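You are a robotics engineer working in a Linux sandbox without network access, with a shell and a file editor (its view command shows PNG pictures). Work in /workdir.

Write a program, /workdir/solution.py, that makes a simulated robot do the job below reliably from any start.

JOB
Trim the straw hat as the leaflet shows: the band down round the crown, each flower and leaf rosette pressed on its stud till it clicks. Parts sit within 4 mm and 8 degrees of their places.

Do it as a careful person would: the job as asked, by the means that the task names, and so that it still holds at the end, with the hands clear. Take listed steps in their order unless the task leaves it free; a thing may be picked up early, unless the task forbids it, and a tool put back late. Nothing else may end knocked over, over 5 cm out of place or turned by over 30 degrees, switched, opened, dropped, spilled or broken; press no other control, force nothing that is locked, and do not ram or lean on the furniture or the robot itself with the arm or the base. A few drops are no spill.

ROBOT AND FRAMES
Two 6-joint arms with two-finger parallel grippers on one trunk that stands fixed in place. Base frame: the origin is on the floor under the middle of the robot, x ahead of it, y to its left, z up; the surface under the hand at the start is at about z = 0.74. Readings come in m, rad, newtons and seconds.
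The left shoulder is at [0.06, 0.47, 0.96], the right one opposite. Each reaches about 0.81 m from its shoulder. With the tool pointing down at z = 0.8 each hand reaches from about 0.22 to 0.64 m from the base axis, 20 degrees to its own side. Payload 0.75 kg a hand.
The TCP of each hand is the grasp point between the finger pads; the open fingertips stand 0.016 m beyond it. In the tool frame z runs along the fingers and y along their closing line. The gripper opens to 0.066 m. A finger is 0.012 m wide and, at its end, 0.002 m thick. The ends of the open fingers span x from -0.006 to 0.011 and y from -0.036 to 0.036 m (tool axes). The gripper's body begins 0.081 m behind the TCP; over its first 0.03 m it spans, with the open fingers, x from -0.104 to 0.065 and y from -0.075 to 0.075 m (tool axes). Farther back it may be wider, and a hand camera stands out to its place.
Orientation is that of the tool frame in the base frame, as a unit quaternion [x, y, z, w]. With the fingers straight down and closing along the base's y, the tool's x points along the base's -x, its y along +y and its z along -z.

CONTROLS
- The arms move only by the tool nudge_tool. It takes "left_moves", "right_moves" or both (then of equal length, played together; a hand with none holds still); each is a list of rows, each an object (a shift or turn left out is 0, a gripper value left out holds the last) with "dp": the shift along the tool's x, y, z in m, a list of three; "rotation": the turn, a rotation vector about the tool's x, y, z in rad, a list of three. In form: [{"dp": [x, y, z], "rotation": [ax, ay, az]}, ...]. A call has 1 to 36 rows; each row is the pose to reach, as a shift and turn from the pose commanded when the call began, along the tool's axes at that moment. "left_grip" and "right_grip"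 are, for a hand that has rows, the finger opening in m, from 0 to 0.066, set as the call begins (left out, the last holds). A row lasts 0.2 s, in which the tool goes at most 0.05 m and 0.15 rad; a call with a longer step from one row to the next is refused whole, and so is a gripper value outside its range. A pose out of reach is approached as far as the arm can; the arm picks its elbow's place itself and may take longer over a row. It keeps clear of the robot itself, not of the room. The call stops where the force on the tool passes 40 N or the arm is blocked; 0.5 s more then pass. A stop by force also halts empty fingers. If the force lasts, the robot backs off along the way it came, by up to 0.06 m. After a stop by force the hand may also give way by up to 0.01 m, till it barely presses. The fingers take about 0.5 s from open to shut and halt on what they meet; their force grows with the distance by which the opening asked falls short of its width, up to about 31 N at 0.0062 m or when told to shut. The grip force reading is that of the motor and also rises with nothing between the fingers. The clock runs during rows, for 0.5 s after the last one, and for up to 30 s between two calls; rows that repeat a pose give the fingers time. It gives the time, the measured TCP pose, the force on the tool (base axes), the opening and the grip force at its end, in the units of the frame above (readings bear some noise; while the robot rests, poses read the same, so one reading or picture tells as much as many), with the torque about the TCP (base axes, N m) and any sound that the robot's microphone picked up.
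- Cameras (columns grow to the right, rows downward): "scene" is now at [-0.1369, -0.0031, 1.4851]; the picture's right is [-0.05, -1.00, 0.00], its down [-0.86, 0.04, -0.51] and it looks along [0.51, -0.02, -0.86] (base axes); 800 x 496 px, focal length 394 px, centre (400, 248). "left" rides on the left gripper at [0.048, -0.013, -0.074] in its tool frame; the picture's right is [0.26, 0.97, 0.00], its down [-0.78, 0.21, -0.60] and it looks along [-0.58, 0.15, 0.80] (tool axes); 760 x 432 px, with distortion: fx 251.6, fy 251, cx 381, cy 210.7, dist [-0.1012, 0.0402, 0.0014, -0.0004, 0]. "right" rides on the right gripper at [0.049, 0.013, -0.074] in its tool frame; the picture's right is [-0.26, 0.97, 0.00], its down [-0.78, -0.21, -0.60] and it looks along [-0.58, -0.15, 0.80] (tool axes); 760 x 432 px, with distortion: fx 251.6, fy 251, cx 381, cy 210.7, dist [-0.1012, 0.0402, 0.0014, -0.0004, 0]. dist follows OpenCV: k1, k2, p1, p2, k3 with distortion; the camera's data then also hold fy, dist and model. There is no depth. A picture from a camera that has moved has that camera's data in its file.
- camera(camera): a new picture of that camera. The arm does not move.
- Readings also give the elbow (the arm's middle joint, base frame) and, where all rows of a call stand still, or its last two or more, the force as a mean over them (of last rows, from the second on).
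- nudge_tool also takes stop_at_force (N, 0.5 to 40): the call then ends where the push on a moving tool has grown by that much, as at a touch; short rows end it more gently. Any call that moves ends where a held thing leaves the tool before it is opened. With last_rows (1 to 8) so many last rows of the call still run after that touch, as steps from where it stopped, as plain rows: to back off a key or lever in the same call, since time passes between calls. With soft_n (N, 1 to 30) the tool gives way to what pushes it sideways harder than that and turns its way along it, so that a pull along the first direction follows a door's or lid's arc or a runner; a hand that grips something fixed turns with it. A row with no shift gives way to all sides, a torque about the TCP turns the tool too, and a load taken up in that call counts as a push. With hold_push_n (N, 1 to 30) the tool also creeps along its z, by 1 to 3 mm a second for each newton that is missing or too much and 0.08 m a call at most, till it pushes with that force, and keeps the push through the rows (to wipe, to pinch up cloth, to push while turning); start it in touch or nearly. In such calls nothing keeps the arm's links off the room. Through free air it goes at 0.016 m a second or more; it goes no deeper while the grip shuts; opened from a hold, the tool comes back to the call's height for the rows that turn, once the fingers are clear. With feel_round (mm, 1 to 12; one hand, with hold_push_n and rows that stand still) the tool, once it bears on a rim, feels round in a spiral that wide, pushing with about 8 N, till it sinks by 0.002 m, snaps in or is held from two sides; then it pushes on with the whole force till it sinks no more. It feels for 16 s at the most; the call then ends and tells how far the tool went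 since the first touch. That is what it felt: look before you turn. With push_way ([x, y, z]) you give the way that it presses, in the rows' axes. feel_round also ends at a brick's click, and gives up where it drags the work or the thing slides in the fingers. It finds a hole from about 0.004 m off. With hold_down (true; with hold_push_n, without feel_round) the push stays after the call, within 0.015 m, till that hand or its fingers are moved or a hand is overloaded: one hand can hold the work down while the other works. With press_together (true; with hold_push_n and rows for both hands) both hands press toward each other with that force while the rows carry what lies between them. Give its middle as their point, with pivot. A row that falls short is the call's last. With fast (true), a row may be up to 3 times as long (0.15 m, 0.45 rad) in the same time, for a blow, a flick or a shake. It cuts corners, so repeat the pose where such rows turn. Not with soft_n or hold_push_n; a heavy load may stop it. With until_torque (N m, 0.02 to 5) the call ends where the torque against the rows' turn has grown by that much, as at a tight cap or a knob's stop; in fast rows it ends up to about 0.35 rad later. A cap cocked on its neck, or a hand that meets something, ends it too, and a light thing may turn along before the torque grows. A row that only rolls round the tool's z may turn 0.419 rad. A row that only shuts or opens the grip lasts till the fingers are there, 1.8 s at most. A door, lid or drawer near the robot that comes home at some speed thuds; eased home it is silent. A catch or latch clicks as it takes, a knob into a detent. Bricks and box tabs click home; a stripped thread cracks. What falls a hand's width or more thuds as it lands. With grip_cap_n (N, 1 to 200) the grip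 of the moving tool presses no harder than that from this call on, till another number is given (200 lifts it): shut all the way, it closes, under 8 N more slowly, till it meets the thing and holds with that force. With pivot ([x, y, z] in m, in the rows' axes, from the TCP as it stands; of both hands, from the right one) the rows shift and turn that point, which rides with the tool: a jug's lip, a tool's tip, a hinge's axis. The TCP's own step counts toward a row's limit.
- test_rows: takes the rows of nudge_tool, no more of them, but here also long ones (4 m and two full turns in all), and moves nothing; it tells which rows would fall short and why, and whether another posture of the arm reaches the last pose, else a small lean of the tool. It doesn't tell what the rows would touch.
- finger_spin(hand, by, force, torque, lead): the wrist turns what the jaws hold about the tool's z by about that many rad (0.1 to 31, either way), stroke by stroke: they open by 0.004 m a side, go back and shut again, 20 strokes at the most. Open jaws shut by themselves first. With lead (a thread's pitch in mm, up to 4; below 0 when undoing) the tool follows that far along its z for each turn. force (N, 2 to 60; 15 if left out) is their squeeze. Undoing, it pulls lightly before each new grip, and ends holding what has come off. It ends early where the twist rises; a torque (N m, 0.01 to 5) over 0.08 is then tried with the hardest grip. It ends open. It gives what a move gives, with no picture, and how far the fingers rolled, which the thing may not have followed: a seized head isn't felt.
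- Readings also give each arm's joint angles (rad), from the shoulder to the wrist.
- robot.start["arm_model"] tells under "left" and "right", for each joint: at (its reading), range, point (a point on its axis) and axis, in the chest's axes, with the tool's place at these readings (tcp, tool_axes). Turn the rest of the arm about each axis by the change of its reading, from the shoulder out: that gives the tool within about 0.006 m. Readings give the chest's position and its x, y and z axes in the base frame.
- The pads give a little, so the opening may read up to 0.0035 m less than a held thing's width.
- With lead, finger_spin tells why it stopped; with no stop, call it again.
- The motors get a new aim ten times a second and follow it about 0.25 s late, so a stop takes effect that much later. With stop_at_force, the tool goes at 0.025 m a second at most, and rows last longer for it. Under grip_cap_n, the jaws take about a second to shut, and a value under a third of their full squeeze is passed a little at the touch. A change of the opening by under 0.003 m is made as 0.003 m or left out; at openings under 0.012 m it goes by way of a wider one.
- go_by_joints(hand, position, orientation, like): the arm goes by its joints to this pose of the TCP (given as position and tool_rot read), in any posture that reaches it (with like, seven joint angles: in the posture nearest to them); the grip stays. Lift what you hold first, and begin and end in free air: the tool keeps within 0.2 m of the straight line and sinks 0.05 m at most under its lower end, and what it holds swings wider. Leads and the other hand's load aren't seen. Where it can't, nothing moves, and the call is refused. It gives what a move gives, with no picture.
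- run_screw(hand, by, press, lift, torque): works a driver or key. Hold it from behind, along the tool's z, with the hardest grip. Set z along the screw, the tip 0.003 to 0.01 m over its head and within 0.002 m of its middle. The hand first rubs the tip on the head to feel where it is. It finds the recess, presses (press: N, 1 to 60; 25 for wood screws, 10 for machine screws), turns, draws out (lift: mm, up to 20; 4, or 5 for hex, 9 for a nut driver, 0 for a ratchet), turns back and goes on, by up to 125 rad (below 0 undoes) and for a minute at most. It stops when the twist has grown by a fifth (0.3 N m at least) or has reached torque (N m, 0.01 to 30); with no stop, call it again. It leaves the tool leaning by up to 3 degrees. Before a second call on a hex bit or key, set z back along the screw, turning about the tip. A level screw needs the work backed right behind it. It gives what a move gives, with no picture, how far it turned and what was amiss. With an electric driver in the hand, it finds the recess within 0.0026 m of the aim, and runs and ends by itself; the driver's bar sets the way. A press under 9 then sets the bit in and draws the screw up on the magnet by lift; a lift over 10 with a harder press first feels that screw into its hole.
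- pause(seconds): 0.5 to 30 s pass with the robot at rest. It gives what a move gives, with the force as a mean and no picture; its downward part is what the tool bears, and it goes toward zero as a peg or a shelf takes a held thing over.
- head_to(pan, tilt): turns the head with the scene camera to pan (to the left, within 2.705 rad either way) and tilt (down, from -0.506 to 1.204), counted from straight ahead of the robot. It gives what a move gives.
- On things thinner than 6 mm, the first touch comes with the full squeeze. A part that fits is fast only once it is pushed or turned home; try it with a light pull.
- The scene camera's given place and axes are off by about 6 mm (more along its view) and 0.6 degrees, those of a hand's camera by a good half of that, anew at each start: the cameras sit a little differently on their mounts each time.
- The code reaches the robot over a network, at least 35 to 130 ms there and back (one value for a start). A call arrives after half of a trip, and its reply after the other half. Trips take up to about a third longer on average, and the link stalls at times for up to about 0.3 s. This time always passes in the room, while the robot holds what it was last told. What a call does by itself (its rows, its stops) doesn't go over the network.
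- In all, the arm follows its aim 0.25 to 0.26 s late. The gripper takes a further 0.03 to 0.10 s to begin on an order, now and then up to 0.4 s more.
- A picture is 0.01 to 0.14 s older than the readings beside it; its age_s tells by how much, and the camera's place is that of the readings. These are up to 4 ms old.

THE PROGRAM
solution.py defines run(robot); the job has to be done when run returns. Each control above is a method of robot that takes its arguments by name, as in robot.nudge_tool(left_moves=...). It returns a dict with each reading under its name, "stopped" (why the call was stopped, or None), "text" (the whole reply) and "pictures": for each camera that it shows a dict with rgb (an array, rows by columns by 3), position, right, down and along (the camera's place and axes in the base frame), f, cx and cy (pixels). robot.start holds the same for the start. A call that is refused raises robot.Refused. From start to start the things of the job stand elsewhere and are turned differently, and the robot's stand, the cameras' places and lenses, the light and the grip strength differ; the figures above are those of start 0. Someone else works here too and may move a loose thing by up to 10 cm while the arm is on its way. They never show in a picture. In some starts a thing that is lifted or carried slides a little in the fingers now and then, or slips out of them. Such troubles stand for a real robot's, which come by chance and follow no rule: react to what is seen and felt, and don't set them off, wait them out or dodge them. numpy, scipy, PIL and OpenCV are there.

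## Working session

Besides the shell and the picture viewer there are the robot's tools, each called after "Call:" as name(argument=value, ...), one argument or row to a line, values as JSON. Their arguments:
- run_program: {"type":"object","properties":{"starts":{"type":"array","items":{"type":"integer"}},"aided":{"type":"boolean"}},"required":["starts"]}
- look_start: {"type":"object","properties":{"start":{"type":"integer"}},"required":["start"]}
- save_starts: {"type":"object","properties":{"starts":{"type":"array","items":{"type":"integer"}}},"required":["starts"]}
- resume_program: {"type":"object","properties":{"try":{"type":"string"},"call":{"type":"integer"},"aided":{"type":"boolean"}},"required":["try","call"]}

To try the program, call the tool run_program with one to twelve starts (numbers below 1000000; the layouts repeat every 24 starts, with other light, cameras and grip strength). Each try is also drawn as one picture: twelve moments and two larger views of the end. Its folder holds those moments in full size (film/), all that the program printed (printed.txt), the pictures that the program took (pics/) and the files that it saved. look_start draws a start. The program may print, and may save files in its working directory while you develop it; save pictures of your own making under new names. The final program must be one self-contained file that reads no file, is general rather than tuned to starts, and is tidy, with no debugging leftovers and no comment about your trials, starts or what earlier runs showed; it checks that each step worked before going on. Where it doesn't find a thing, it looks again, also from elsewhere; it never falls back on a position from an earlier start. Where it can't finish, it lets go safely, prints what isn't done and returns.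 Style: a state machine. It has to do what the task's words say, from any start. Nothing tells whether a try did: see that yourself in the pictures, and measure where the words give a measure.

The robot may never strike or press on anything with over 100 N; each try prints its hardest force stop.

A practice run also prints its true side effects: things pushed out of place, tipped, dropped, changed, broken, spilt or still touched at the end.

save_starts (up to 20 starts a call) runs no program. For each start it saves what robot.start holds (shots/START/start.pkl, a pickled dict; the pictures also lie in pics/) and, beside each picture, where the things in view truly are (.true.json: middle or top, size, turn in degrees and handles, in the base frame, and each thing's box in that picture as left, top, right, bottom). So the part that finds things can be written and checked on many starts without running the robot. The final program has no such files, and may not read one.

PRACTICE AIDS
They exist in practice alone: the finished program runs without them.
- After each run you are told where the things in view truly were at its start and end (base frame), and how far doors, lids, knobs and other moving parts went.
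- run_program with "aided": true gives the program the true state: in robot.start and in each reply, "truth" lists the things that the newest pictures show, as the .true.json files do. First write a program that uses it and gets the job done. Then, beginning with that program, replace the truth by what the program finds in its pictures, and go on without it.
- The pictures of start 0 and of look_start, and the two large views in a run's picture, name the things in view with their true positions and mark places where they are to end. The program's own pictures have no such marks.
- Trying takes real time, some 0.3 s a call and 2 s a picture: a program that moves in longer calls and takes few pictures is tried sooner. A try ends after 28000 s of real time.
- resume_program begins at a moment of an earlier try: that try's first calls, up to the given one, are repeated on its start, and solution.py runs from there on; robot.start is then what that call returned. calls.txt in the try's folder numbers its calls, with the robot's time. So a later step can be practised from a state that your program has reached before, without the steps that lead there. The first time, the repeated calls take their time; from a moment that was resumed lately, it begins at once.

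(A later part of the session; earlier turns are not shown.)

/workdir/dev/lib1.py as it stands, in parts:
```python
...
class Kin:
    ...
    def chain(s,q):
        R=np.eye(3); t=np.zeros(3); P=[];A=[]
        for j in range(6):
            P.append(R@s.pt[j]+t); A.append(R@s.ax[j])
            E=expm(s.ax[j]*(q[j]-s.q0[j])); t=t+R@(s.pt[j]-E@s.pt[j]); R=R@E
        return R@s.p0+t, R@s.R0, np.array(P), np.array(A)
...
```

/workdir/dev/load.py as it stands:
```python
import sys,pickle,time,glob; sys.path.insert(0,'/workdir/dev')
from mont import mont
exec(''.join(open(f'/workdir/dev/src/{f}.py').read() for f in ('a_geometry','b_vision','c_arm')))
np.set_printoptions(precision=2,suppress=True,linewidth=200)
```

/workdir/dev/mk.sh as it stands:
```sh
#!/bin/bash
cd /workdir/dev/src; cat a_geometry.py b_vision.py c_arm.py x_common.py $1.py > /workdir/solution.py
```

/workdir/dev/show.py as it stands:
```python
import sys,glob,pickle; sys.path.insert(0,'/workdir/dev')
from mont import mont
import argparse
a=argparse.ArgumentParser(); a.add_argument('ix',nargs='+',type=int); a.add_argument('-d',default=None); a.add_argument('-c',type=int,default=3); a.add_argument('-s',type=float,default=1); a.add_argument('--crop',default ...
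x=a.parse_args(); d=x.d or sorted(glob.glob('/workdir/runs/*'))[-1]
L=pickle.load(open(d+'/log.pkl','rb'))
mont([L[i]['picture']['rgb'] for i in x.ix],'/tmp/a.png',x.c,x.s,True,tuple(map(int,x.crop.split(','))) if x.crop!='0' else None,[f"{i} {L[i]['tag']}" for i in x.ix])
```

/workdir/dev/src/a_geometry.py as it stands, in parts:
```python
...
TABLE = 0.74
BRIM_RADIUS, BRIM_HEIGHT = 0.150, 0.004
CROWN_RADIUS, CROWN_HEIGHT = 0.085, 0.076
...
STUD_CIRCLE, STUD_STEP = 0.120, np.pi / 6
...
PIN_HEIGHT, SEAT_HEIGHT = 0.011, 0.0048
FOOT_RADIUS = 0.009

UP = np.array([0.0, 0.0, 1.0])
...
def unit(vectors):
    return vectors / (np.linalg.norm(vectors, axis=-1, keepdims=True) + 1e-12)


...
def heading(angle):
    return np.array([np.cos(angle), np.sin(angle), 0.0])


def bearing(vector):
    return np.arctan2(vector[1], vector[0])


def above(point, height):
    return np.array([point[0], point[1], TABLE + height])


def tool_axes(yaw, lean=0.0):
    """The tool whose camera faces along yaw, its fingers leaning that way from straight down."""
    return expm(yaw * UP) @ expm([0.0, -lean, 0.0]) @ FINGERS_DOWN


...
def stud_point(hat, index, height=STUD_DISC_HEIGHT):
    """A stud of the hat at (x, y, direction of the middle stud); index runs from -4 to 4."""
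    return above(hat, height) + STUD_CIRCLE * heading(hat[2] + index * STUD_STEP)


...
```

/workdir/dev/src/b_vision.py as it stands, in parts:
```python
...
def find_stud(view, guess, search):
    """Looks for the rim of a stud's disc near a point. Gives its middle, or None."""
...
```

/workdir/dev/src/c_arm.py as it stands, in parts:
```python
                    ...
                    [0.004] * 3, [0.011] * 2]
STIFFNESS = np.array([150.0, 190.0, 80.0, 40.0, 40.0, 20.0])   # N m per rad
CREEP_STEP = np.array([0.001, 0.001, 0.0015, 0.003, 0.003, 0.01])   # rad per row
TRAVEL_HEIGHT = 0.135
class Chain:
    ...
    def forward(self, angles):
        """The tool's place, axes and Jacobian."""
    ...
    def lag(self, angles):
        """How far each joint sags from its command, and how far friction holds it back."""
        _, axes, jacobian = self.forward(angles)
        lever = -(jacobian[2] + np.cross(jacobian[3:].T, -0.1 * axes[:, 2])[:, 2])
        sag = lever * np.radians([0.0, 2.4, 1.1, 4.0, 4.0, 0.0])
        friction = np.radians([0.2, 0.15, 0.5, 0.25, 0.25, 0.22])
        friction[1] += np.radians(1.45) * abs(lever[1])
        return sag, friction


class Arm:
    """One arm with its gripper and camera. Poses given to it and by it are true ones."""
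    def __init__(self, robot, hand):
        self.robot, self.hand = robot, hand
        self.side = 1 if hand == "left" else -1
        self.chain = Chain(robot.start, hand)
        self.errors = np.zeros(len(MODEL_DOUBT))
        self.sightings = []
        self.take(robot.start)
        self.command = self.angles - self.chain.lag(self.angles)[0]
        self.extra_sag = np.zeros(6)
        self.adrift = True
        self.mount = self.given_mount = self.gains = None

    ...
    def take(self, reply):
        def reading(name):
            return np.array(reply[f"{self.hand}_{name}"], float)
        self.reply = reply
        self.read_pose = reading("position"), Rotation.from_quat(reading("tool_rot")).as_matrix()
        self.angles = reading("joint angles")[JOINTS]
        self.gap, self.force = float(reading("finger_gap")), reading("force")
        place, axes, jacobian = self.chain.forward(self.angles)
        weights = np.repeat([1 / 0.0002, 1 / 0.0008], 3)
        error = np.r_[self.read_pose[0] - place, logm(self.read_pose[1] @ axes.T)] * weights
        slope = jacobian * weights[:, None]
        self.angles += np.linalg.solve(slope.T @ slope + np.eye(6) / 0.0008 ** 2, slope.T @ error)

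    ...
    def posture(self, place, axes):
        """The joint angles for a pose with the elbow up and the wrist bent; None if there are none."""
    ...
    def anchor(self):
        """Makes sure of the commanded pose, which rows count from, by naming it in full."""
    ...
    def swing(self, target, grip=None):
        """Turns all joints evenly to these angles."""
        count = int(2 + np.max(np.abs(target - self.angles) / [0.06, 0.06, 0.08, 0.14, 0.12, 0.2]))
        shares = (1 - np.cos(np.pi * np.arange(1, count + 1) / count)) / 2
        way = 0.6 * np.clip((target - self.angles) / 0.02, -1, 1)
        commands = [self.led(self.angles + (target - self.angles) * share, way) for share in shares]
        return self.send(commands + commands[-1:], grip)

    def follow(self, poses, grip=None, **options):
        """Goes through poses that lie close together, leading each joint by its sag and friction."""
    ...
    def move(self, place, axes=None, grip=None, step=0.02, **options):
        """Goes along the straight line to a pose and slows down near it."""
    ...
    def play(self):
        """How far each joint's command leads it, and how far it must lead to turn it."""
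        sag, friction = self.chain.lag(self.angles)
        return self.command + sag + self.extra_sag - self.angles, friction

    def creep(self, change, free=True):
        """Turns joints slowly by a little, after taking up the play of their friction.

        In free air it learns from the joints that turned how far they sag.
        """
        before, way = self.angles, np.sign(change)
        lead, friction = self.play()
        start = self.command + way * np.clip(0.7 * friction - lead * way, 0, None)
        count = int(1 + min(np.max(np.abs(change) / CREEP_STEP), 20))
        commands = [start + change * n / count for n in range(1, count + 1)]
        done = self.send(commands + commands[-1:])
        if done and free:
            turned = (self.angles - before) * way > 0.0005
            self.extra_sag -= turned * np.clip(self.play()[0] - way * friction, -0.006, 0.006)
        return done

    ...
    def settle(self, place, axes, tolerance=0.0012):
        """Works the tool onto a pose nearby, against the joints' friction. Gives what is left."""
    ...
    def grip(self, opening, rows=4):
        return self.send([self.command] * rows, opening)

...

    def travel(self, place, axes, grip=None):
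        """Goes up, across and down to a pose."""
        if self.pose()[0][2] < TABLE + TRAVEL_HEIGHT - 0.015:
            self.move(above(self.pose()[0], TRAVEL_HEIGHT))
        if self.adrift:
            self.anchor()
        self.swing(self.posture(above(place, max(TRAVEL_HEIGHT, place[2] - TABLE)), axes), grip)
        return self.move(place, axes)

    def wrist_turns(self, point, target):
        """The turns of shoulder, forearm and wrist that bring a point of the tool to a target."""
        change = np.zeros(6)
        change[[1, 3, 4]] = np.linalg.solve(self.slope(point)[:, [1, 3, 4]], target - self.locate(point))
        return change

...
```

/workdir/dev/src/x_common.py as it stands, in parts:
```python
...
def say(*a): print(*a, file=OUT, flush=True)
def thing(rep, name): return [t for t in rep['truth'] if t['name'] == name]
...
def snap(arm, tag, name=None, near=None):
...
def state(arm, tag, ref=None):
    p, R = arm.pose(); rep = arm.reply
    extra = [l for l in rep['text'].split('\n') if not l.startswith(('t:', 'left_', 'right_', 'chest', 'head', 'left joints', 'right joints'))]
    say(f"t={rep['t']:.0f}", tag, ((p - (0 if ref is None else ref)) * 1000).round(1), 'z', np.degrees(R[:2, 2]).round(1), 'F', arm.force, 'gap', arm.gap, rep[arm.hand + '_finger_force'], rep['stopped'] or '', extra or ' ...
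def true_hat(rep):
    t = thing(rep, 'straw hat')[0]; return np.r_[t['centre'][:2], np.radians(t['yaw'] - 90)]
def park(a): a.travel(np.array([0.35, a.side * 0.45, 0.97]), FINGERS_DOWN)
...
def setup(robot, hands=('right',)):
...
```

```bash
cd /workdir; cat runs/014_start8/out.txt | tr -s ' ' | tr -d '\n' | sed 's/\]/]\n/g'
```

```text
[ 61.04 17.28 108.68 -29.82 46. 80.48]
j2 slow out [ 0.04 0.61 0.02 0.29 0.07 -0.4 ]
 [0.04 0.12 0.04 0.16 0.08 0.25]
 back [ 0.02 -0.83 0.07 0.31 -0.31 -0.48]
 [0.04 0.08 0.05 0.14 0.1 0.17]
 j5 [-0.24 -0.4 -0.35 -0.21 -0.32 -0.36 -0.1 -0.41 -0.42 -0.26]
 [ 0.06 0.04 0.03 0.02 0.2 -0.06 0.1 0.18 0.15 0.03]
j2 fast out [ 0.15 0.55 -0.02 0.29 0.11 -0.26]
 [0.06 0.19 0.04 0.12 0.15 0.22]
 back [ 0.13 -0.8 -0.02 0.3 0.1 -0.33]
 [0.04 0.13 0.04 0.13 0.17 0.15]
 j5 [-0. 0.37 0.2 0.3 -0.22 -0.03 0.17 0.1 0.16 -0.03]
 [ 0.09 0.15 0.27 0.26 0. -0.19 0.37 0.14 -0. 0.07]
wrist slow out [ 0.06 -0.47 -0.11 0.25 -0.02 -0.57]
 [0.03 0.05 0.04 0.07 0.1 0.16]
 back [ 0.05 -0.46 -0.11 0.5 0.25 -0.3 ]
 [0.04 0.06 0.04 0.19 0.16 0.17]
 j5 [-0.01 0.38 0.49 0.16 0.28 0.46 0.26 0.19 0.01 0.29]
 [ 0.23 -0.12 -0.08 -0.11 -0.01 0.06 0.03 0.02 -0.11 -0.1 ]
wrist fast out [ 0.04 -0.41 -0.16 0.18 -0.02 -0.7 ]
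 [0.03 0.01 0.06 0.17 0.18 0.27]
 back [ 0.03 -0.4 -0.14 0.51 0.24 -0.4 ]
 [0.02 0.01 0.08 0.18 0.16 0.18]
 j5 [0.06 0.02 0.38 0.37 0.45 0.41 0.08 0.37 0.1 0.19]
 [-0.23 -0.03 -0.1 -0.09 0.25 -0.2 0.34 0. -0.12 -0.05]
all out [-0.33 0.33 -0.3 0.11 -0.16 -0.74]
 [0.11 0.07 0.11 0.12 0.19 0.25]
 back [-0. -0.96 0.5 0.56 0.13 -0.58]
 [0.13 0.12 0.21 0.2 0.18 0.25]
 j5 [ 0.23 0.19 0.34 0.09 0.41 0.03 0.19 0.1 -0.02 -0.24]
 [-0.39 -0.11 0.07 -0.28 -0.34 0.01 -0.41 -0.1 -0.2 0.17]
all rest out [-0.3 0.3 -0.2 0.12 -0.22 -0.68]
 [0.11 0.09 0.21 0.12 0.2 0.19]
 back [-0.01 -0.9 0.37 0.64 0.19 -0.58]
 [0.08 0.09 0.23 0.22 0.24 0.27]
 j5 [ 0.46 -0.13 0.08 0.07 -0.02 -0.03 0.05 0.5 0.45 0.47]
 [-0.29 -0.41 -0.33 -0.32 -0.33 0. -0.55 -0.13 0.08 0.07]
noop [[ 0.06 0.06 0.06 0.05 0.05 0.04 0.04 0.03 0.02 0.02 0.02 0.03 0.02 0.02 0.01 0.01 0.01 0.01 0.01 -0. -0. -0. -0.02 -0.02 -0.02 -0.02 -0.02 -0.03 -0.03 -0.03 -0.03 -0.04 -0.04 -0.04 -0.04 -0.04 -0.05 -0.05 -0.05 -0.05]
 [-0.77 -0.72 -0.72 -0.72 -0.7 -0.7 -0.69 -0.69 -0.69 -0.67 -0.64 -0.62 -0.59 -0.59 -0.59 -0.59 -0.59 -0.59 -0.58 -0.58 -0.58 -0.55 -0.55 -0.54 -0.5 -0.5 -0.5 -0.49 -0.49 -0.48 -0.48 -0.49 -0.49 -0.49 -0.49 -0.49 -0.49 -0.49 -0.49 -0.49]
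 [-0.09 -0.16 -0.17 -0.18 -0.26 -0.27 -0.28 -0.28 -0.29 -0.3 -0.38 -0.4 -0.39 -0.39 -0.4 -0.4 -0.4 -0.4 -0.4 -0.41 -0.41 -0.45 -0.46 -0.46 -0.49 -0.49 -0.49 -0.48 -0.48 -0.49 -0.49 -0.48 -0.48 -0.48 -0.48 -0.48 -0.47 -0.47 -0.47 -0.47]
 [ 0.63 0.63 0.59 0.59 0.61 0.6 0.6 0.6 0.6 0.59 0.59 0.59 0.53 0.53 0.52 0.52 0.52 0.52 0.52 0.52 0.52 0.53 0.53 0.53 0.53 0.53 0.53 0.53 0.53 0.51 0.51 0.51 0.51 0.51 0.51 0.51 0.51 0.5 0.5 0.5 ]
 [ 0.47 0.48 0.48 0.48 0.46 0.46 0.46 0.46 0.45 0.49 0.58 0.58 0.56 0.56 0.56 0.56 0.55 0.55 0.55 0.55 0.55 0.57 0.57 0.57 0.57 0.57 0.57 0.56 0.56 0.6 0.6 0.61 0.61 0.61 0.61 0.6 0.61 0.6 0.6 0.6 ]
 [-0.51 -0.52 -0.5 -0.51 -0.51 -0.52 -0.52 -0.52 -0.53 -0.53 -0.54 -0.54 -0.52 -0.52 -0.52 -0.52 -0.52 -0.52 -0.52 -0.52 -0.52 -0.53 -0.57 -0.57 -0.56 -0.56 -0.57 -0.57 -0.57 -0.57 -0.57 -0.57 -0.57 -0.57 -0.57 -0.57 -0.57 -0.58 -0.58 -0.58]
]
tiny [[-0.05 -0.05 -0.05 -0.05 -0.05 -0.06 -0.06 -0.06 -0.06 -0.07 -0.07 -0.07 -0.06 -0.09 -0.09 -0.09 -0.09 -0.09 -0.09 -0.09 -0.09 -0.1 -0.09 -0.09 -0.09 -0.09 -0.09 -0.09 -0.09 -0.09 -0.09 -0.09 -0.09 -0.09 -0.09 -0.09 -0.09 -0.09 -0.09 -0.09]
 [-0.48 -0.48 -0.48 -0.48 -0.47 -0.47 -0.47 -0.47 -0.47 -0.42 -0.42 -0.42 -0.41 -0.41 -0.41 -0.41 -0.41 -0.41 -0.41 -0.41 -0.41 -0.4 -0.39 -0.39 -0.39 -0.39 -0.39 -0.39 -0.39 -0.4 -0.4 -0.39 -0.39 -0.39 -0.39 -0.39 -0.39 -0.39 -0.39 -0.39]
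 [-0.47 -0.47 -0.47 -0.47 -0.47 -0.46 -0.47 -0.47 -0.47 -0.49 -0.49 -0.49 -0.5 -0.5 -0.5 -0.49 -0.49 -0.49 -0.49 -0.49 -0.49 -0.49 -0.48 -0.48 -0.48 -0.48 -0.48 -0.48 -0.48 -0.47 -0.47 -0.47 -0.47 -0.47 -0.47 -0.47 -0.47 -0.47 -0.47 -0.47]
 [ 0.5 0.5 0.5 0.5 0.5 0.5 0.5 0.5 0.5 0.5 0.5 0.5 0.48 0.49 0.49 0.49 0.49 0.49 0.49 0.49 0.49 0.49 0.49 0.49 0.49 0.49 0.49 0.49 0.49 0.49 0.49 0.49 0.49 0.49 0.49 0.49 0.49 0.49 0.49 0.49]
 [ 0.6 0.6 0.6 0.6 0.59 0.6 0.59 0.59 0.59 0.59 0.59 0.59 0.63 0.62 0.62 0.62 0.62 0.62 0.62 0.62 0.62 0.61 0.61 0.61 0.61 0.61 0.61 0.61 0.61 0.61 0.61 0.61 0.61 0.61 0.61 0.61 0.61 0.61 0.61 0.61]
 [-0.58 -0.58 -0.58 -0.58 -0.57 -0.57 -0.58 -0.58 -0.58 -0.57 -0.57 -0.57 -0.58 -0.59 -0.59 -0.59 -0.59 -0.59 -0.59 -0.59 -0.59 -0.59 -0.59 -0.59 -0.59 -0.59 -0.59 -0.59 -0.59 -0.59 -0.59 -0.58 -0.58 -0.58 -0.58 -0.58 -0.58 -0.58 -0.58 -0.58]
]
```

```bash
cd /workdir; python - <<'E'
import numpy as np
np.set_printoptions(precision=2,suppress=True,linewidth=200)
T=np.load('runs/012_start8/trace.npy'); T=T[T[:,0]<0]
q,c,tau,F=T[:,2:8],T[:,8:14],T[:,14:20],T[:,20:23]
idx=np.flatnonzero(F[:,2]>12); runs=np.split(idx,np.flatnonzero(np.diff(idx)>1)+1)
for r in runs:
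    if len(r)<5: continue
    r=np.r_[r[0]-2,r[0]-1,r][:-1]; print('t',T[r[0],1],np.degrees(q[r[0]]))
    for j in range(6):
        d=(q-c)[r,j]; print('  ',j,'K %.0f'%np.polyfit(d,tau[r,j],1)[0],np.degrees(d),tau[r,j])
E
```

```text
t 493.3 [ 69.59  42.96  86.83 -29.52  49.23  88.41]
   0 K 55 [ 0.05  0.04  0.    0.   -0.01 -0.02 -0.03 -0.05] [ 0.38  0.19  0.38 -0.05  0.62 -0.24 -0.02  0.4 ]
   1 K 346 [ 0.35  0.2   0.04 -0.36 -0.73 -1.14 -1.53 -1.94] [ -2.98  -4.22  -5.73  -7.19 -10.33 -11.39 -14.06 -17.82]
   2 K 224 [ 0.26  0.24  0.24 -0.14 -0.6  -0.96 -1.43 -1.85] [-0.25 -0.44 -1.22 -2.   -4.27 -4.81 -6.61 -9.36]
   3 K 67 [ 0.05  0.08  0.06 -0.36 -0.67 -1.02 -1.29 -1.54] [ 0.21 -0.06 -0.24 -0.55 -0.78 -1.26 -1.5  -1.99]
   4 K 79 [ 0.24  0.26  0.14 -0.07 -0.07 -0.18 -0.16 -0.17] [0.91 1.22 1.25 1.16 0.75 0.85 0.57 0.03]
   5 K 5 [0.76 0.65 0.17 0.15 0.11 0.11 0.12 0.12] [ 0.12  0.02  0.05 -0.01  0.08 -0.02  0.05  0.01]
t 904.3 [ 58.05  30.42 113.   -41.67  30.72  82.14]
   0 K 83 [-0.2  -0.18 -0.15 -0.15 -0.16 -0.2  -0.34 -0.42 -0.45 -0.51] [-0.14  0.    0.35  0.15  0.07 -0.22 -0.75 -0.53 -0.47 -0.01]
   1 K 290 [ 0.46  0.24  0.11 -0.21 -0.59 -0.94 -1.29 -1.62 -1.95 -2.31] [ -2.34  -3.43  -4.52  -6.76  -8.56 -11.04 -12.16 -12.47 -16.04 -15.76]
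   2 K 272 [ 0.22  0.22  0.22 -0.2  -0.44 -0.74 -1.27 -1.57 -1.89 -2.24] [  0.11  -0.28  -0.47  -1.77  -4.22  -5.4   -7.13  -8.36 -11.11 -11.49]
   3 K 51 [-0.14 -0.02 -0.64 -0.96 -1.49 -2.03 -1.28 -1.58 -1.85 -1.91] [-0.03 -0.06  0.05 -0.25 -0.6  -0.94 -1.32 -1.52 -1.95 -1.94]
   4 K 145 [ 0.03  0.2   0.11  0.12 -0.1  -0.26 -0.21 -0.41 -0.52 -0.6 ] [ 0.71  0.77  0.72  0.78  0.2   0.34 -0.15 -0.6  -0.86 -1.21]
   5 K 3 [0.43 0.52 1.19 1.2  1.48 1.97 0.97 1.08 0.96 0.64] [-0.01  0.01  0.08  0.07  0.14  0.04  0.1   0.04  0.05  0.01]
```

```bash
cd /workdir; python - <<'E'
p='/workdir/dev/src/c_arm.py'; s=open(p).read()
s=s.replace("[150.0, 190.0, 80.0, 40.0, 40.0, 20.0]","[250.0, 300.0, 250.0, 70.0, 80.0, 30.0]")
s=s.replace("friction = np.radians([0.2, 0.15, 0.5, 0.25, 0.25, 0.22])","friction = np.radians([0.2, 0.15, 0.35, 0.15, 0.15, 0.1])")
s=s.replace("self.extra_sag -= turned * np.clip(self.play()[0] - way * friction, -0.006, 0.006)","self.extra_sag -= 0.3 * turned * np.clip(self.play()[0] - way * friction, -0.006, 0.006)")
s=s.replace("        self.reply = reply\n","        self.reply = reply\n        self.clicks += \"snap\" in reply.get(\"text\", \"\")\n")
s=s.replace("        self.sightings = []\n","        self.sightings, self.clicks = [], 0\n")
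open(p,'w').write(s)
E
cat > dev/src/x6.py <<'E'
TIP = np.array([0.0035, 0, 0.0165])
def band(robot, a, hat):
    c = np.array(thing(robot.start, 'blue hat band')[0]['centre'])
    d = bearing(a.chain.shoulder - hat * [1, 1, 0]); d0 = bearing(a.chain.shoulder - c) - 1.2
    depth = 0.012
    def pose(c, d, h): R = tool_axes(d + np.pi / 2, 0.0); return above(c, h) + 0.0875 * heading(d) - R @ TIP, R
    for d0 in np.arange(0, 6.28, 0.2):
        p, R = pose(c, d0, 0.02)
        if p[0] > 0.3 and a.posture(p, R) is not None and abs(a.posture(p, R)[5]) < 1.5: break
    a.travel(p + 0.03 * UP, R, grip=0.04); a.settle(p + 0.03 * UP, R); snap(a, 'band hover', 'blue hat band')
    a.move(p, R, step=0.006); a.settle(p, R); state(a, 'down', p); a.grip(0, 6); state(a, 'grip', p); snap(a, 'band grip', 'blue hat band')
    a.move(p + 0.12 * UP, R, step=0.012); state(a, 'up', p); snap(a, 'band up', 'blue hat band')
    p, R = pose(hat, d, 0.12); a.travel(p, R); a.settle(p, R); state(a, 'over', p); snap(a, 'band over', 'blue hat band')
    p, R = pose(hat, d, 0.078); a.move(p, R, step=0.005); state(a, 'lower', p); snap(a, 'band lower', 'blue hat band')
    p, R = pose(hat, d, 0.072); a.move(p, R, step=0.002); state(a, 'lower2', p); snap(a, 'band lower2', 'blue hat band')
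    a.grip(0.012, 5); state(a, 'open', p); a.move(p + 0.05 * UP); snap(a, 'band free', 'blue hat band'); park(a)
def go(robot):
    arms, hat = setup(robot, ('left', 'right')); a = arms['right']
    for k, turn, shift, lean in ((4, 1.0, (0, 0), 0.0), (4, 0.5, (0.03, 0.0), 0.25), (1, 0.0, (-0.03, 0.02), 0.0)):
        def pose(hat, h):
            R = tool_axes(hat[2] + k * STUD_STEP + np.pi, lean); return stud_point(hat, k, h) - R @ (TIP + [lean * 0.008, 0, 0]), R
        p, R = pose(hat, 0.03); a.travel(p, R, grip=0.024); a.settle(p, R); v = snap(a, 'pin hover')
        st = find_stud(v, stud_point(hat, k), 0.008); say('stud', None if st is None else (st - stud_point(hat, k)) * 1000)
        off = np.zeros(3) if st is None else st - stud_point(hat, k)
        p, R = pose(hat, 0.0065); a.move(p + off, R, step=0.004); a.settle(p + off, R, 0.001); state(a, 'down', p + off); a.grip(0, 8); state(a, 'grip', p + off); snap(a, 'pin grip')
        for part in range(2):
            a.follow([(lambda q: (q[0] + off, q[1]))(pose(hat + np.r_[shift, turn] * (part + u) / 2, 0.0075)) for u in np.linspace(0.05, 1, 15)])
            state(a, 'turn', pose(hat + np.r_[shift, turn] * (part + 1) / 2, 0.0075)[0]); snap(a, 'turned', 'straw hat')
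        say('wanted', hat + np.r_[shift, turn], np.degrees(hat[2] + turn) + 90)
        a.grip(0.024); a.move(a.pose()[0] + 0.05 * UP); snap(a, 'away', 'straw hat'); hat = true_hat(a.shot)
    park(a); band(robot, arms['left'], hat)
E
dev/mk.sh x6
```

```text
(no output)
```

Call:
run_program(
  starts=[9],
  aided=true,
)

```text
start 9: the program ran to its end; ended at 252 s after 146 calls; force stops 0; side effects: none; picture: runs/015_start9/film.png
truly, at the start (base frame, m): straw hat middle [0.397, -0.051, 0.778], turned -177.0 degrees; blue hat band middle [0.318, 0.264, 0.756], turned -101.0 degrees; leaf rosette middle [0.46, -0.288, 0.752], turned 144.0 degrees; blue anemone middle [0.423, -0.525, 0.751], turned -147.0 degrees; pink hat rose middle [0.516, 0.173, 0.756], turned 69.0 degrees; white blossom middle [0.225, -0.459, 0.751], turned 78.0 degrees; red hat rose middle [0.292, -0.37, 0.758], turned 82.0 degrees; white blossom middle [0.317, -0.276, 0.751], turned -66.0 degrees; pink hat rose middle [0.394, -0.383, 0.756], turned -26.0 degrees; blue anemone middle [0.512, 0.294, 0.751], turned 145.0 degrees; leaf rosette middle [0.343, -0.528, 0.752], turned 12.0 degrees; leaflet middle [0.694, -0.127, 0.873], turned -91.0 degrees
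truly, at the end (base frame, m): straw hat middle [0.47, -0.049, 0.778], turned -126.0 degrees; blue hat band middle [0.469, -0.049, 0.76], turned 119.0 degrees; leaf rosette middle [0.46, -0.288, 0.752], turned 144.0 degrees; blue anemone middle [0.423, -0.525, 0.751], turned -147.0 degrees; pink hat rose middle [0.516, 0.173, 0.756], turned 69.0 degrees; white blossom middle [0.225, -0.459, 0.751], turned 78.0 degrees; red hat rose middle [0.292, -0.37, 0.758], turned 82.0 degrees; white blossom middle [0.317, -0.276, 0.751], turned -66.0 degrees; pink hat rose middle [0.394, -0.383, 0.756], turned -26.0 degrees; blue anemone middle [0.512, 0.294, 0.751], turned 145.0 degrees; leaf rosette middle [0.343, -0.528, 0.752], turned 12.0 degrees; drilled block middle [0.458, 0.805, 0.761], turned -90.0 degrees; black stock box middle [0.728, 0.352, 0.769], turned -93.0 degrees; large orange ribbon reel middle [0.728, -0.508, 0.753], turned -70.0 degrees
```

```bash
cd /workdir; cat runs/015_start9/out.txt | cut -c1-190
```

```text
mount True [1.07 1.   0.94]
mount True [0.98 1.   0.98]
hatfit [1.64 2.91 2.18] [-1.71  2.1  -1.16] [-1, 0]
hatfit [ 0.87 -1.59 -0.37] [-0.23  0.11 -0.14] [0, 1]
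hatfit [ 2.28 -1.15  0.41] [ 0.21  0.09 -0.03] [1, 2]
hatfit [ 0.36  0.08 -0.17] [ 0.16  0.07 -0.02] [2, 3, 4]
hatfit [-0.48  0.38 -0.11] [-0.07 -0.01 -0.14] [1, 2, 3]
hatfit [-0.29  0.52  0.02] [ 0.01 -0.06  0.03] [-2, -1, 0]
[-1.03 -0.44 -0.38  2.49  1.71 -2.75] [ 0.36 -0.09 -0.65 -0.82 -0.32  0.  ]
hatfit [-10.57  -1.81  -0.27] [-0.87 -1.45  1.55] []
hatfit [ 6.16 -0.43  0.3 ] [-0.14  0.02  1.5 ] [4]
hatfit [-0.21  1.34 -0.18] [-0.35 -0.23 -0.05] [3, 4]
hatfit [0.81 0.23 0.74] [-0.02  0.26 -0.03] [2, 3]
hatfit [-0.49 -0.62 -0.43] [ 0.13 -0.09  0.13] [2, 3, 4]
hatfit [-0.19  0.78  0.03] [-0.07 -0.06 -0.01] []
[ 0.78 -0.05  0.16 -1.26  0.02 -4.47] [ 4.76 -1.6   0.16  0.55  0.37 -0.04]
  pic 0 pin hover
stud [0.51 0.08 0.  ]
t=125 down [-0.3 -0.2 -0.3] z [-0.  -0.1] F [-1.  -2.2  1.2] gap 0.0243 0.1   
t=128 grip [-0.7  0.1 -0.4] z [-0.  -0.1] F [-0.9 -2.8  3.5] gap 0.0043 31.3   
  pic 1 pin grip
t=131 turn [ 1.4 -1.8 -1. ] z [-0.2  0. ] F [-2.1 -2.5 -0.4] gap 0.0045 30.5   
  pic 2 turned centre [421. -69. 778.] rel [78.32 85.84 15.04] tilt 0 yaw -162.0 [0.74, 0.817] hat [0.421, -0.069] -162.0
t=135 turn [ 0.8 -2.5  0.4] z [-0.1  0.1] F [-3.3 -2.9  0.8] gap 0.0045 30.6   
  pic 3 turned centre [453. -66. 779.] rel [ 54.78 103.53  14.57] tilt 0 yaw -148.0 [0.74, 0.819] hat [0.453, -0.066] -148.0
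wanted [ 0.4  -0.05 -3.66] -119.70422048691765
  pic 4 away centre [454. -64. 778.] rel [ 56.06 105.76 -36.51] tilt 0 yaw -147.0 [0.74, 0.816] hat [0.454, -0.064] -147.0
  pic 5 pin hover
stud [-0.03 -0.28  0.  ]
t=156 down [-0.4  0.3 -0.4] z [ 6.5 12.5] F [ 2.1  1.3 -2.8] gap 0.0243 0.0   
t=158 grip [-1.5 -0.3 -0.5] z [ 6.3 12.2] F [ 0.4  0.5 -0.3] gap 0.0043 31.6   
  pic 6 pin grip
t=162 turn [-1.6  0.2 -1.6] z [ 2.7 13.7] F [-5.1 -3.3  2.3] gap 0.0046 31.2   
  pic 7 turned centre [475. -66. 778.] rel [ 34.2  113.33  14.4 ] tilt 0 yaw -137.0 [0.74, 0.816] hat [0.475, -0.066] -137.0
t=166 turn [-2.   0.3 -1.5] z [-0.7 13.8] F [-6.1 -2.6  1.7] gap 0.0046 30.9   
  pic 8 turned centre [494. -64. 778.] rel [  9.18 118.04  14.68] tilt 0 yaw -125.0 [0.74, 0.816] hat [0.494, -0.064] -125.0
wanted [ 0.48 -0.06 -3.64] -118.35211024345887
  pic 9 away centre [494. -64. 778.] rel [  5.26 117.94 -35.78] tilt 0 yaw -125.0 [0.74, 0.816] hat [0.494, -0.064] -125.0
  pic 10 pin hover
stud [1.09 0.39 0.  ]
t=183 down [-0.1 -0.6  0.6] z [-0.2 -0.1] F [-1.  -0.7  0.6] gap 0.0237 0.1   
t=185 grip [ 0.2 -0.5  0.5] z [-0.1  0. ] F [-0.3 -0.9  3.8] gap 0.0045 31.0   
  pic 11 pin grip
t=189 turn [ 6.3 -3.5 -0.5] z [-0.1 -0.1] F [2.7 2.1 3. ] gap 0.0045 30.6   
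  pic 12 turned centre [485. -58. 778.] rel [115.78 -10.78  14.28] tilt 0 yaw -125.0 [0.74, 0.816] hat [0.485, -0.058] -125.0
t=193 turn [ 6.7 -3.1 -0.4] z [0.1 0.1] F [4.  3.4 3.2] gap 0.0045 30.5   
  pic 13 turned centre [470. -48. 778.] rel [115.39 -10.75  14.35] tilt 0 yaw -126.0 [0.74, 0.816] hat [0.47, -0.048] -126.0
wanted [ 0.46 -0.04 -3.75] -125.0
  pic 14 away centre [470. -48. 778.] rel [121.08 -13.9  -33.4 ] tilt 0 yaw -126.0 [0.74, 0.816] hat [0.47, -0.048] -126.0
  pic 15 band hover centre [318. 264. 756.] rel [  6.48  87.62 -51.44] tilt 0 yaw -101.0 [0.74, 0.772] hat [0.47, -0.048] -126.0
t=216 down [ 0.1 -0.1 -1. ] z [ 0.1 -0.1] F [ 1.  -1.2 -1.9] gap 0.04 0.2   
t=218 grip [-0.   0.2 -0.2] z [ 0. -0.] F [-0.8  1.2 -0.5] gap 0.0 31.1   
  pic 16 band grip centre [326. 264. 756.] rel [ 14.25  87.26 -20.65] tilt 0 yaw -106.0 [0.74, 0.773] hat [0.47, -0.048] -126.0
t=222 up [ -0.5   1.  118.8] z [-0.  0.] F [ 0.6 -1.2 -2. ] gap 0.0 31.0   
  pic 17 band up centre [326. 264. 875.] rel [ 14.82  86.55 -20.58] tilt 0 yaw -106.0 [0.858, 0.892] hat [0.47, -0.048] -126.0
t=234 over [-0.6 -0.5 -0.7] z [-0.1  0.2] F [ 4.3 -6.2 -0.1] gap 0.0 31.3   
  pic 18 band over centre [465. -51. 848.] rel [ 50.68 -69.83 -28.29] tilt 2 yaw 119.0 [0.829, 0.867] hat [0.47, -0.048] -126.0
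t=238 lower [1.6 1.1 2.7] z [ 0.3 -0.2] F [-1.   1.1  0.6] gap 0.0 30.5   
  pic 19 band lower centre [469. -50. 811.] rel [ 52.88 -70.37 -26.18] tilt 2 yaw 120.0 [0.791, 0.83] hat [0.47, -0.049] -126.0
t=240 lower2 [1.9 1.2 2.6] z [ 0.2 -0. ] F [-1.6  2.9 -0.1] gap 0.0 31.1   
  pic 20 band lower2 centre [469. -50. 804.] rel [ 52.36 -70.32 -27.33] tilt 2 yaw 119.0 [0.784, 0.823] hat [0.47, -0.049] -126.0
t=242 open [2.  1.2 3.1] z [ 0.2 -0. ] F [-3.3  5.7  0.2] gap 0.0118 0.0   
  pic 21 band free centre [469. -49. 760.] rel [  54.26  -69.35 -116.29] tilt 0 yaw 119.0 [0.744, 0.776] hat [0.47, -0.049] -126.0
```

```bash
cd /workdir; python dev/show.py 0 1 15 16 18 20 21 14 -c 3 --crop 0 -s 0.62
```

```text
(no output)
```

View /tmp/a.png

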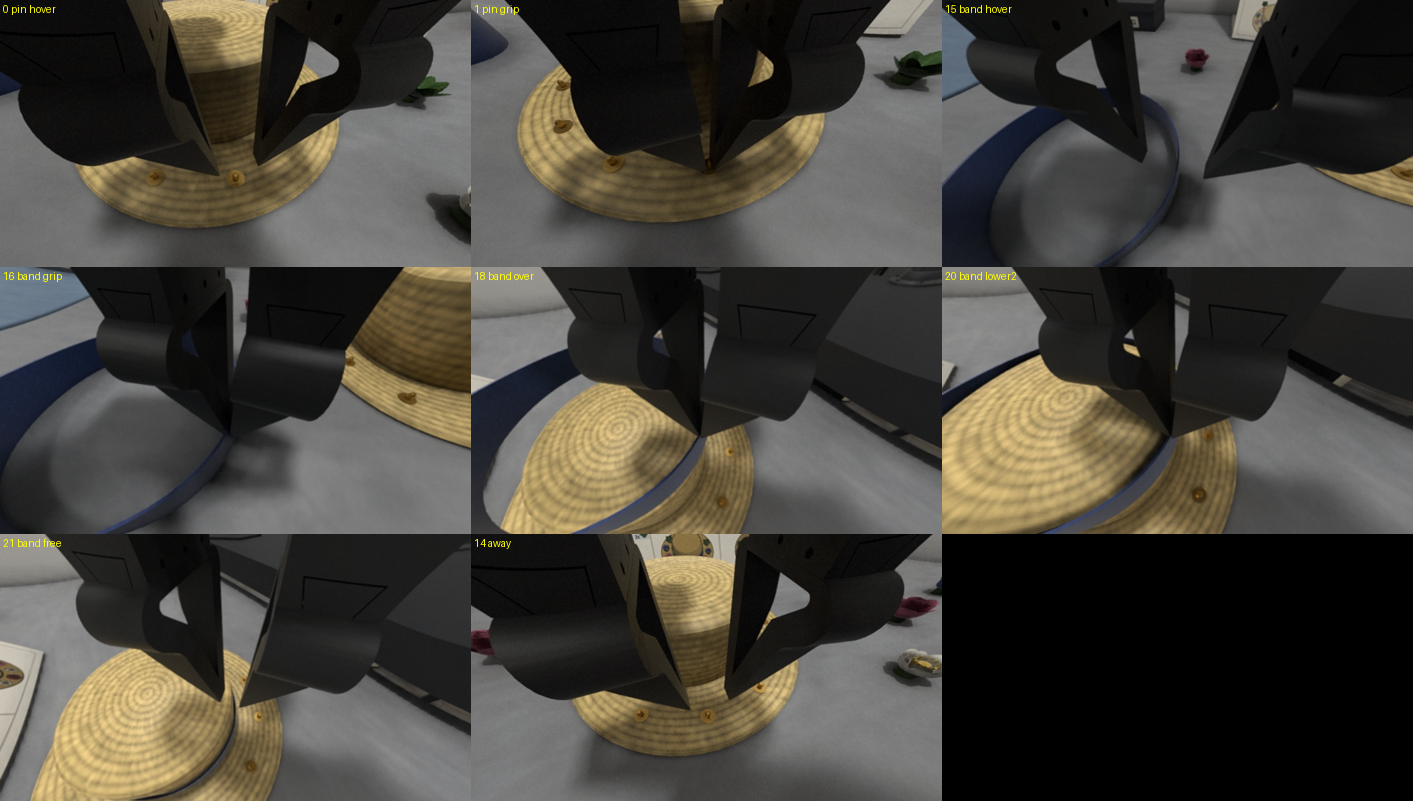

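```bash
cd /workdir; python - <<'E'
import sys,json; sys.path.insert(0,'/workdir/dev')
from load import *
for s in range(24):
    st=pickle.load(open(f'shots/{s}/start.pkl','rb')); p=st['pictures']['scene']
    T=json.load(open(f'shots/{s}/pics/000_scene.true.json'))['things']; g=lambda n:[(t['centre'][:2],t['yaw']) for t in T if t['name']==n]
    print(s,np.array(p['position']),int(p['f']),st['head pan, tilt'],'roll %.0f'%np.degrees(p['right'][2]),'az %.2f el %.2f'%(bearing(p['along']),-np.arcsin(p['along'][2])),g('straw hat'),g('leaflet'))
print([k for k in st]); print(set(t['name'] for s in range(24) for t in json.load(open(f'shots/{s}/pics/000_scene.true.json'))['things']))
E
```

```text
0 [-0.14 -0.    1.49] 394 [-0.045, 1.038] roll 0 az -0.05 el 1.04 [([0.491, 0.004], -92.0)] [([0.782, -0.06], -89.0)]
1 [-0.13 -0.01  1.49] 374 [-0.08, 0.995] roll 0 az -0.08 el 0.99 [([0.501, -0.05], -94.0)] []
2 [-0.13  0.02  1.49] 336 [0.26, 0.923] roll 0 az 0.26 el 0.92 [([0.335, -0.044], 178.0)] [([0.689, -0.057], -86.0)]
3 [-0.12 -0.01  1.5 ] 387 [-0.117, 0.836] roll 0 az -0.12 el 0.84 [([0.492, -0.03], -92.0)] []
4 [-0.12 -0.03  1.51] 326 [-0.295, 0.703] roll 0 az -0.30 el 0.70 [([0.5, -0.019], -91.0)] []
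5 [-0.14 -0.03  1.49] 359 [-0.375, 1.002] roll 0 az -0.37 el 1.00 [([0.432, -0.125], -89.0)] []
6 [-0.12 -0.    1.51] 319 [-0.035, 0.759] roll 0 az -0.03 el 0.76 [([0.507, -0.008], -93.0)] []
7 [-0.12 -0.02  1.5 ] 325 [-0.18, 0.792] roll 0 az -0.18 el 0.79 [([0.472, -0.034], -91.0)] []
8 [-0.13  0.    1.5 ] 298 [0.024, 0.871] roll 0 az 0.02 el 0.87 [([0.415, -0.028], -94.0)] []
9 [-0.13 -0.02  1.5 ] 303 [-0.244, 0.82] roll 0 az -0.24 el 0.82 [([0.397, -0.051], -177.0)] [([0.694, -0.127], -91.0)]
10 [-0.14 -0.    1.48] 310 [-0.042, 1.096] roll 0 az -0.04 el 1.10 [([0.426, -0.042], -90.0)] [([0.737, -0.145], -91.0)]
11 [-0.13 -0.    1.49] 371 [-0.024, 0.951] roll 0 az -0.03 el 0.95 [([0.419, -0.024], -2.0)] [([0.745, 0.059], -95.0)]
12 [-0.14  0.01  1.48] 302 [0.201, 1.084] roll 0 az 0.20 el 1.08 [([0.425, -0.105], -91.0)] []
13 [-0.13 -0.02  1.5 ] 323 [-0.201, 0.871] roll 0 az -0.20 el 0.87 [([0.413, -0.038], -90.0)] []
14 [-0.13 -0.02  1.5 ] 301 [-0.293, 0.815] roll 0 az -0.29 el 0.81 [([0.413, -0.038], -90.0)] []
15 [-0.13  0.02  1.49] 314 [0.204, 0.979] roll 0 az 0.20 el 0.98 [([0.413, -0.038], -90.0)] [([0.719, 0.04], -92.0)]
16 [-0.12 -0.    1.5 ] 355 [-0.005, 0.815] roll 0 az -0.01 el 0.82 [([0.469, -0.044], -95.0)] []
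17 [-0.13 -0.01  1.49] 298 [-0.148, 0.908] roll 0 az -0.15 el 0.91 [([0.485, -0.041], -91.0)] []
18 [-0.12  0.01  1.51] 366 [0.161, 0.749] roll 0 az 0.16 el 0.75 [([0.507, -0.067], -94.0)] []
19 [-0.13  0.02  1.49] 334 [0.209, 0.93] roll 0 az 0.21 el 0.93 [([0.413, -0.038], -90.0)] []
20 [-0.13 -0.01  1.49] 394 [-0.138, 0.916] roll 0 az -0.14 el 0.92 [([0.353, 0.009], -91.0)] [([0.668, 0.032], -84.0)]
21 [-0.14 -0.02  1.49] 411 [-0.257, 0.983] roll 0 az -0.26 el 0.98 [([0.452, -0.024], 104.0)] []
22 [-0.14  0.01  1.49] 385 [0.094, 1.026] roll 0 az 0.09 el 1.03 [([0.513, -0.037], -177.0)] []
23 [-0.13 -0.    1.49] 406 [-0.01, 0.922] roll 0 az -0.01 el 0.92 [([0.413, -0.038], -90.0)] [([0.758, 0.036], -88.0)]
['stopped', 'text', 't', 'left_position', 'left_tool_rot', 'left_force', 'left_ft_torque', 'left_finger_gap', 'left_finger_force', 'left_joint angles', 'left_elbow', 'right_position', 'right_tool_rot', 'right_force', 'right_ft_torque', 'right_finger_gap', 'right_finger_force', 'right_joint angles', 'right_elbow', 'chest position', 'chest axes', 'head pan, tilt', 'pictures', 'arm_model']
{'leaflet', 'drilled block', 'blue anemone', 'white blossom', 'red hat rose', 'straw hat', 'large orange ribbon reel', 'leaf rosette', 'pink hat rose', 'blue hat band'}
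```

```bash
cd /workdir; python - <<'E'
p='/workdir/dev/src/c_arm.py'; s=open(p).read()
i=s.index('    def travel(self'); j=s.index('    def wrist_turns')
s=s[:i]+'''    def rise(self):
        if self.pose()[0][2] < TABLE + TRAVEL_HEIGHT - 0.015:
            self.move(above(self.pose()[0], TRAVEL_HEIGHT))

    def travel(self, place, axes, grip=None):
        """Goes up, across and down to a pose, drawn in on the way to pass what stands far out."""
        self.rise()
        if self.adrift:
            self.anchor()
        target = self.posture(above(place, max(TRAVEL_HEIGHT, place[2] - TABLE)), axes)
        if target is None:
            return False
        middle, turned, _ = self.chain.forward((self.angles + target) / 2)
        outward = (middle - self.chain.shoulder) * [1, 1, 0]
        stops = [target]
        if abs(target[0] - self.angles[0]) > 0.2 and np.linalg.norm(outward) > 0.5:
            stops.insert(0, self.posture(above(self.chain.shoulder + 0.48 * unit(outward), TRAVEL_HEIGHT + 0.02),
                                         tool_axes(bearing(-turned[:, 0]))))
        return (all(self.swing(stop, grip) for stop in stops if stop is not None)
                and self.move(place, axes))

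'''+s[j:]
open(p,'w').write(s)
E
cat > dev/src/d_plan.py <<'E'


# ---------------------------------------------------------------- choosing poses

def gripper_points(gap):
    """Points over the fingers, the gripper's body and its camera, in the tool frame."""
    points = []
    for back in np.linspace(0.0, 0.096, 13):
        for x in np.linspace(-0.0015 - 0.36 * back, 0.0085 + 0.21 * back, 3):
            points += [[x, side * (gap / 2 + out), 0.016 - back]
                       for side in (-1, 1) for out in (0.0, 0.002 + 0.4 * back)]
    points += [[x, y, z] for x in np.linspace(-0.104, 0.065, 6) for y in np.linspace(-0.075, 0.075, 6)
               for z in (-0.081, -0.13)]
    points += [[x, y, z] for x in (0.04, 0.07) for y in (-0.035, 0.0, 0.035) for z in (-0.062, -0.1)]
    return np.array(points)


def clearance(points, posts):
    """How far points stay from the robot's stand and from upright posts (x, y, radius, height)."""
    height = points[:, 2] - TABLE
    beside = np.linalg.norm(points[:, None, :2] - posts[:, :2], axis=2) - posts[:, 2]
    return min(np.maximum(beside, height[:, None] - posts[:, 3]).min(),
               np.maximum(points[:, 0] - STAND_EDGE, height - STAND_HEIGHT).min() - 0.008)


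def ease(angles):
    """A posture's merit: 0 at best, less near full stretch, a straight wrist or the end of the roll."""
    return -np.sum(np.clip([(0.8 - angles[2]) / 0.55, (0.8 - angles[4]) / 0.35,
                            (abs(angles[5]) - 2.4) / 0.55], 0, None) ** 2)


class Stance:
    """A pose of the tool that puts one of its points on a spot, with its merit."""

    def __init__(self, arm, point, spot, yaw, lean):
        self.arm, self.point, self.yaw, self.lean = arm, point, yaw, lean
        self.axes = tool_axes(yaw, lean)
        self.place = spot - self.axes @ point
        self.merit = -np.inf

    def judge(self, body, posts, least_room):
        room = clearance(self.place + body @ self.axes.T, posts)
        if room > least_room:
            low = self.arm.posture(self.place, self.axes)
            if low is not None and self.arm.posture(above(self.place, TRAVEL_HEIGHT), self.axes) is not None:
                self.merit = ease(low) + 2 * (min(room, 0.008) / 0.008 - 1)
        return self


def best_stance(arm, point, spot, yaws, lean, gap, posts, least_room=0.0):
    """The best way to put a point of the tool on a spot; yaws come in order of liking. Or None."""
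    body, best = gripper_points(gap), None
    for rank, yaw in enumerate(yaws):
        handicap = 0.5 * rank / len(yaws)
        if best is not None and best.merit > -handicap:
            break
        stance = Stance(arm, point, spot, yaw, lean).judge(body, posts, least_room)
        stance.merit -= handicap
        if stance.merit > (-np.inf if best is None else best.merit):
            best = stance
    return best


def fan(middle, half, step=np.radians(10)):
    """Directions round a middle one, nearest first."""
    count = int(half / step + 1e-6)
    return middle + step * np.array(sorted(range(-count, count + 1), key=abs))


def foot_in_hand(lean):
    """Where the underside of a well held flower is in the tool frame."""
    return np.array([0.0035, 0.0, 0.010]) - tool_axes(0.0, lean).T @ (0.012 * UP)


def hat_posts(hat):
    return [[*hat[:2], BRIM_RADIUS, 0.001], [*hat[:2], CROWN_RADIUS, CROWN_HEIGHT],
            [*hat[:2], BAND_RADIUS + 0.001, BRIM_HEIGHT + BAND_HEIGHT]]
E
sed -i 's/^FOOT_RADIUS = 0.009/&\nBAND_RADIUS, BAND_HEIGHT = 0.0875, 0.032\nSTAND_EDGE, STAND_HEIGHT = 0.18, 0.115/' dev/src/a_geometry.py
sed -i "s/('a_geometry','b_vision','c_arm')/('a_geometry','b_vision','c_arm','d_plan')/" dev/load.py
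sed -i 's/c_arm.py/c_arm.py d_plan.py/' dev/mk.sh
python - <<'E'
import sys; sys.path.insert(0,'/workdir/dev')
from load import *
class R: pass
r=R(); r.start=pickle.load(open('/workdir/shots/0/start.pkl','rb'))
A=[Arm(r,h) for h in('left','right')]
t=time.time()
for lean in (0.42,0.55):
  print('lean',lean,'      ',' '.join('%4d'%d for d in range(30,346,15)))
  for x,y in [(0.30,0),(0.335,-0.04),(0.353,0.01),(0.38,-0.03),(0.415,-0.03),(0.45,-0.03),(0.49,0),(0.51,-0.06),(0.43,-0.125),(0.55,0)]:
    o=[]
    for d in np.radians(np.arange(30,346,15)):
        hat=np.array([x,y,d]); posts=np.array(hat_posts(hat)+[[*stud_point(hat,k)[:2],0.022,0.04] for k in(-1,1)])
        s=[best_stance(a,foot_in_hand(lean),stud_point(hat,0,SEAT_HEIGHT),fan(d+np.pi,1.0),lean,0.046,posts) for a in A]
        o.append(''.join((c+str(min(9,int(-q.merit*3))) if q else '..') for c,q in zip('LR',s)))
    print('%.3f %6.3f    '%(x,y),' '.join(o))
print(time.time()-t)
E
```

```text
lean 0.42          30   45   60   75   90  105  120  135  150  165  180  195  210  225  240  255  270  285  300  315  330  345
0.300  0.000     L1.. L1.. L1.. L2.. L4.. L8.. .... .... .... .... .... .... .... .... .... ..R8 ..R4 ..R2 ..R1 ..R1 ..R1 ..R4
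0.335 -0.040     L4.. L1.. L1.. L2.. L3.. L7.. .... .... .... .... .... .... .... .... .... ..R8 ..R3 ..R2 ..R1 ..R1 ..R1 ..R4
0.353  0.010     L2.. L1.. L1.. L1.. L3.. L7.. .... .... .... .... .... .... .... .... .... ..R7 ..R3 ..R1 ..R1 ..R1 ..R4 ....
0.380 -0.030     .... L2.. L1.. L1.. L2.. L5.. L9.. .... .... .... .... .... .... .... .... ..R6 ..R3 ..R1 ..R1 ..R1 ..R4 ....
0.415 -0.030     .... L6.. L1.. L1.. L2.. L4.. L7.. L7R6 L6R6 .... .... .... ..R6 .... ..R8 ..R4 ..R2 ..R1 ..R1 ..R1 .... ....
0.450 -0.030     .... .... L2.. L1.. L1.. L3.. L6.. L7.. L3R1 L1R1 L1R1 L2R2 ..R5 ..R9 ..R7 ..R3 ..R2 ..R1 ..R1 ..R4 .... ....
0.490  0.000     .... .... L4.. L1.. L1.. L2.. L4.. L7.. L4R6 L2R1 L1R1 L1R2 ..R3 ..R7 ..R4 ..R2 ..R1 ..R1 ..R4 .... .... ....
0.510 -0.060     .... .... .... L4.. L1.. L2.. L3.. L3.. L2R1 L1R1 L2R1 ..R3 ..R6 ..R8 ..R4 ..R2 ..R1 ..R1 ..R4 .... .... ....
0.430 -0.125     .... .... .... L1.. L1.. L2.. L3R2 L2R1 L2R2 L2R2 ..R2 ..R4 ..R8 .... ..R8 ..R4 ..R2 ..R1 ..R1 ..R1 ..R4 ....
0.550  0.000     .... .... .... L4.. L1.. L1.. L3.. L4.. L3.. L2R4 L1R1 L4R2 ..R3 ..R4 ..R3 ..R1 ..R1 ..R4 .... .... .... ....
lean 0.55          30   45   60   75   90  105  120  135  150  165  180  195  210  225  240  255  270  285  300  315  330  345
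0.300  0.000     L0.. L0.. L0.. L1.. L4.. L8.. .... .... .... .... .... .... .... .... .... ..R8 ..R4 ..R1 ..R0 ..R0 ..R0 ..R6
0.335 -0.040     L6.. L0.. L0.. L1.. L3.. L7.. .... .... .... .... .... .... .... .... .... ..R7 ..R3 ..R1 ..R0 ..R0 ..R0 ..R6
0.353  0.010     L4.. L0.. L0.. L0.. L3.. L6.. .... .... .... .... .... .... .... .... .... ..R6 ..R3 ..R0 ..R0 ..R0 ..R4 ....
0.380 -0.030     .... L2.. L0.. L0.. L2.. L6.. .... .... .... .... .... .... .... .... .... ..R6 ..R2 ..R0 ..R0 ..R0 ..R4 ....
0.415 -0.030     .... L6.. L0.. L0.. L1.. L4.. L8.. L7R6 .... .... .... .... .... .... ..R8 ..R4 ..R1 ..R0 ..R0 ..R2 .... ....
0.450 -0.030     .... .... L2.. L0.. L1.. L3.. L7.. L8.. L4R2 L2R1 L0R0 L2R2 ..R6 .... ..R7 ..R3 ..R1 ..R0 ..R0 ..R6 .... ....
0.490  0.000     .... .... L4.. L0.. L0.. L2.. L6.. L9.. L5R6 L2R0 L0R0 L0R2 L6R5 ..R9 ..R6 ..R3 ..R0 ..R0 ..R4 .... .... ....
0.510 -0.060     .... .... .... L2.. L0.. L2.. L5.. L7.. L3R2 L0R0 L0R1 ..R3 ..R7 .... ..R6 ..R2 ..R0 ..R0 ..R4 .... .... ....
0.430 -0.125     .... .... L6.. L0.. L1.. L3.. L7R4 L4R0 L5R5 .... .... .... ..R8 .... ..R7 ..R3 ..R1 ..R0 ..R0 ..R0 ..R4 ....
0.550  0.000     .... .... .... L4.. L0.. L1.. L4.. L8.. L5.. L1R2 L0R0 L2R1 ..R4 ..R8 ..R4 ..R1 ..R0 ..R4 .... .... .... ....
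3.4597249031066895
```

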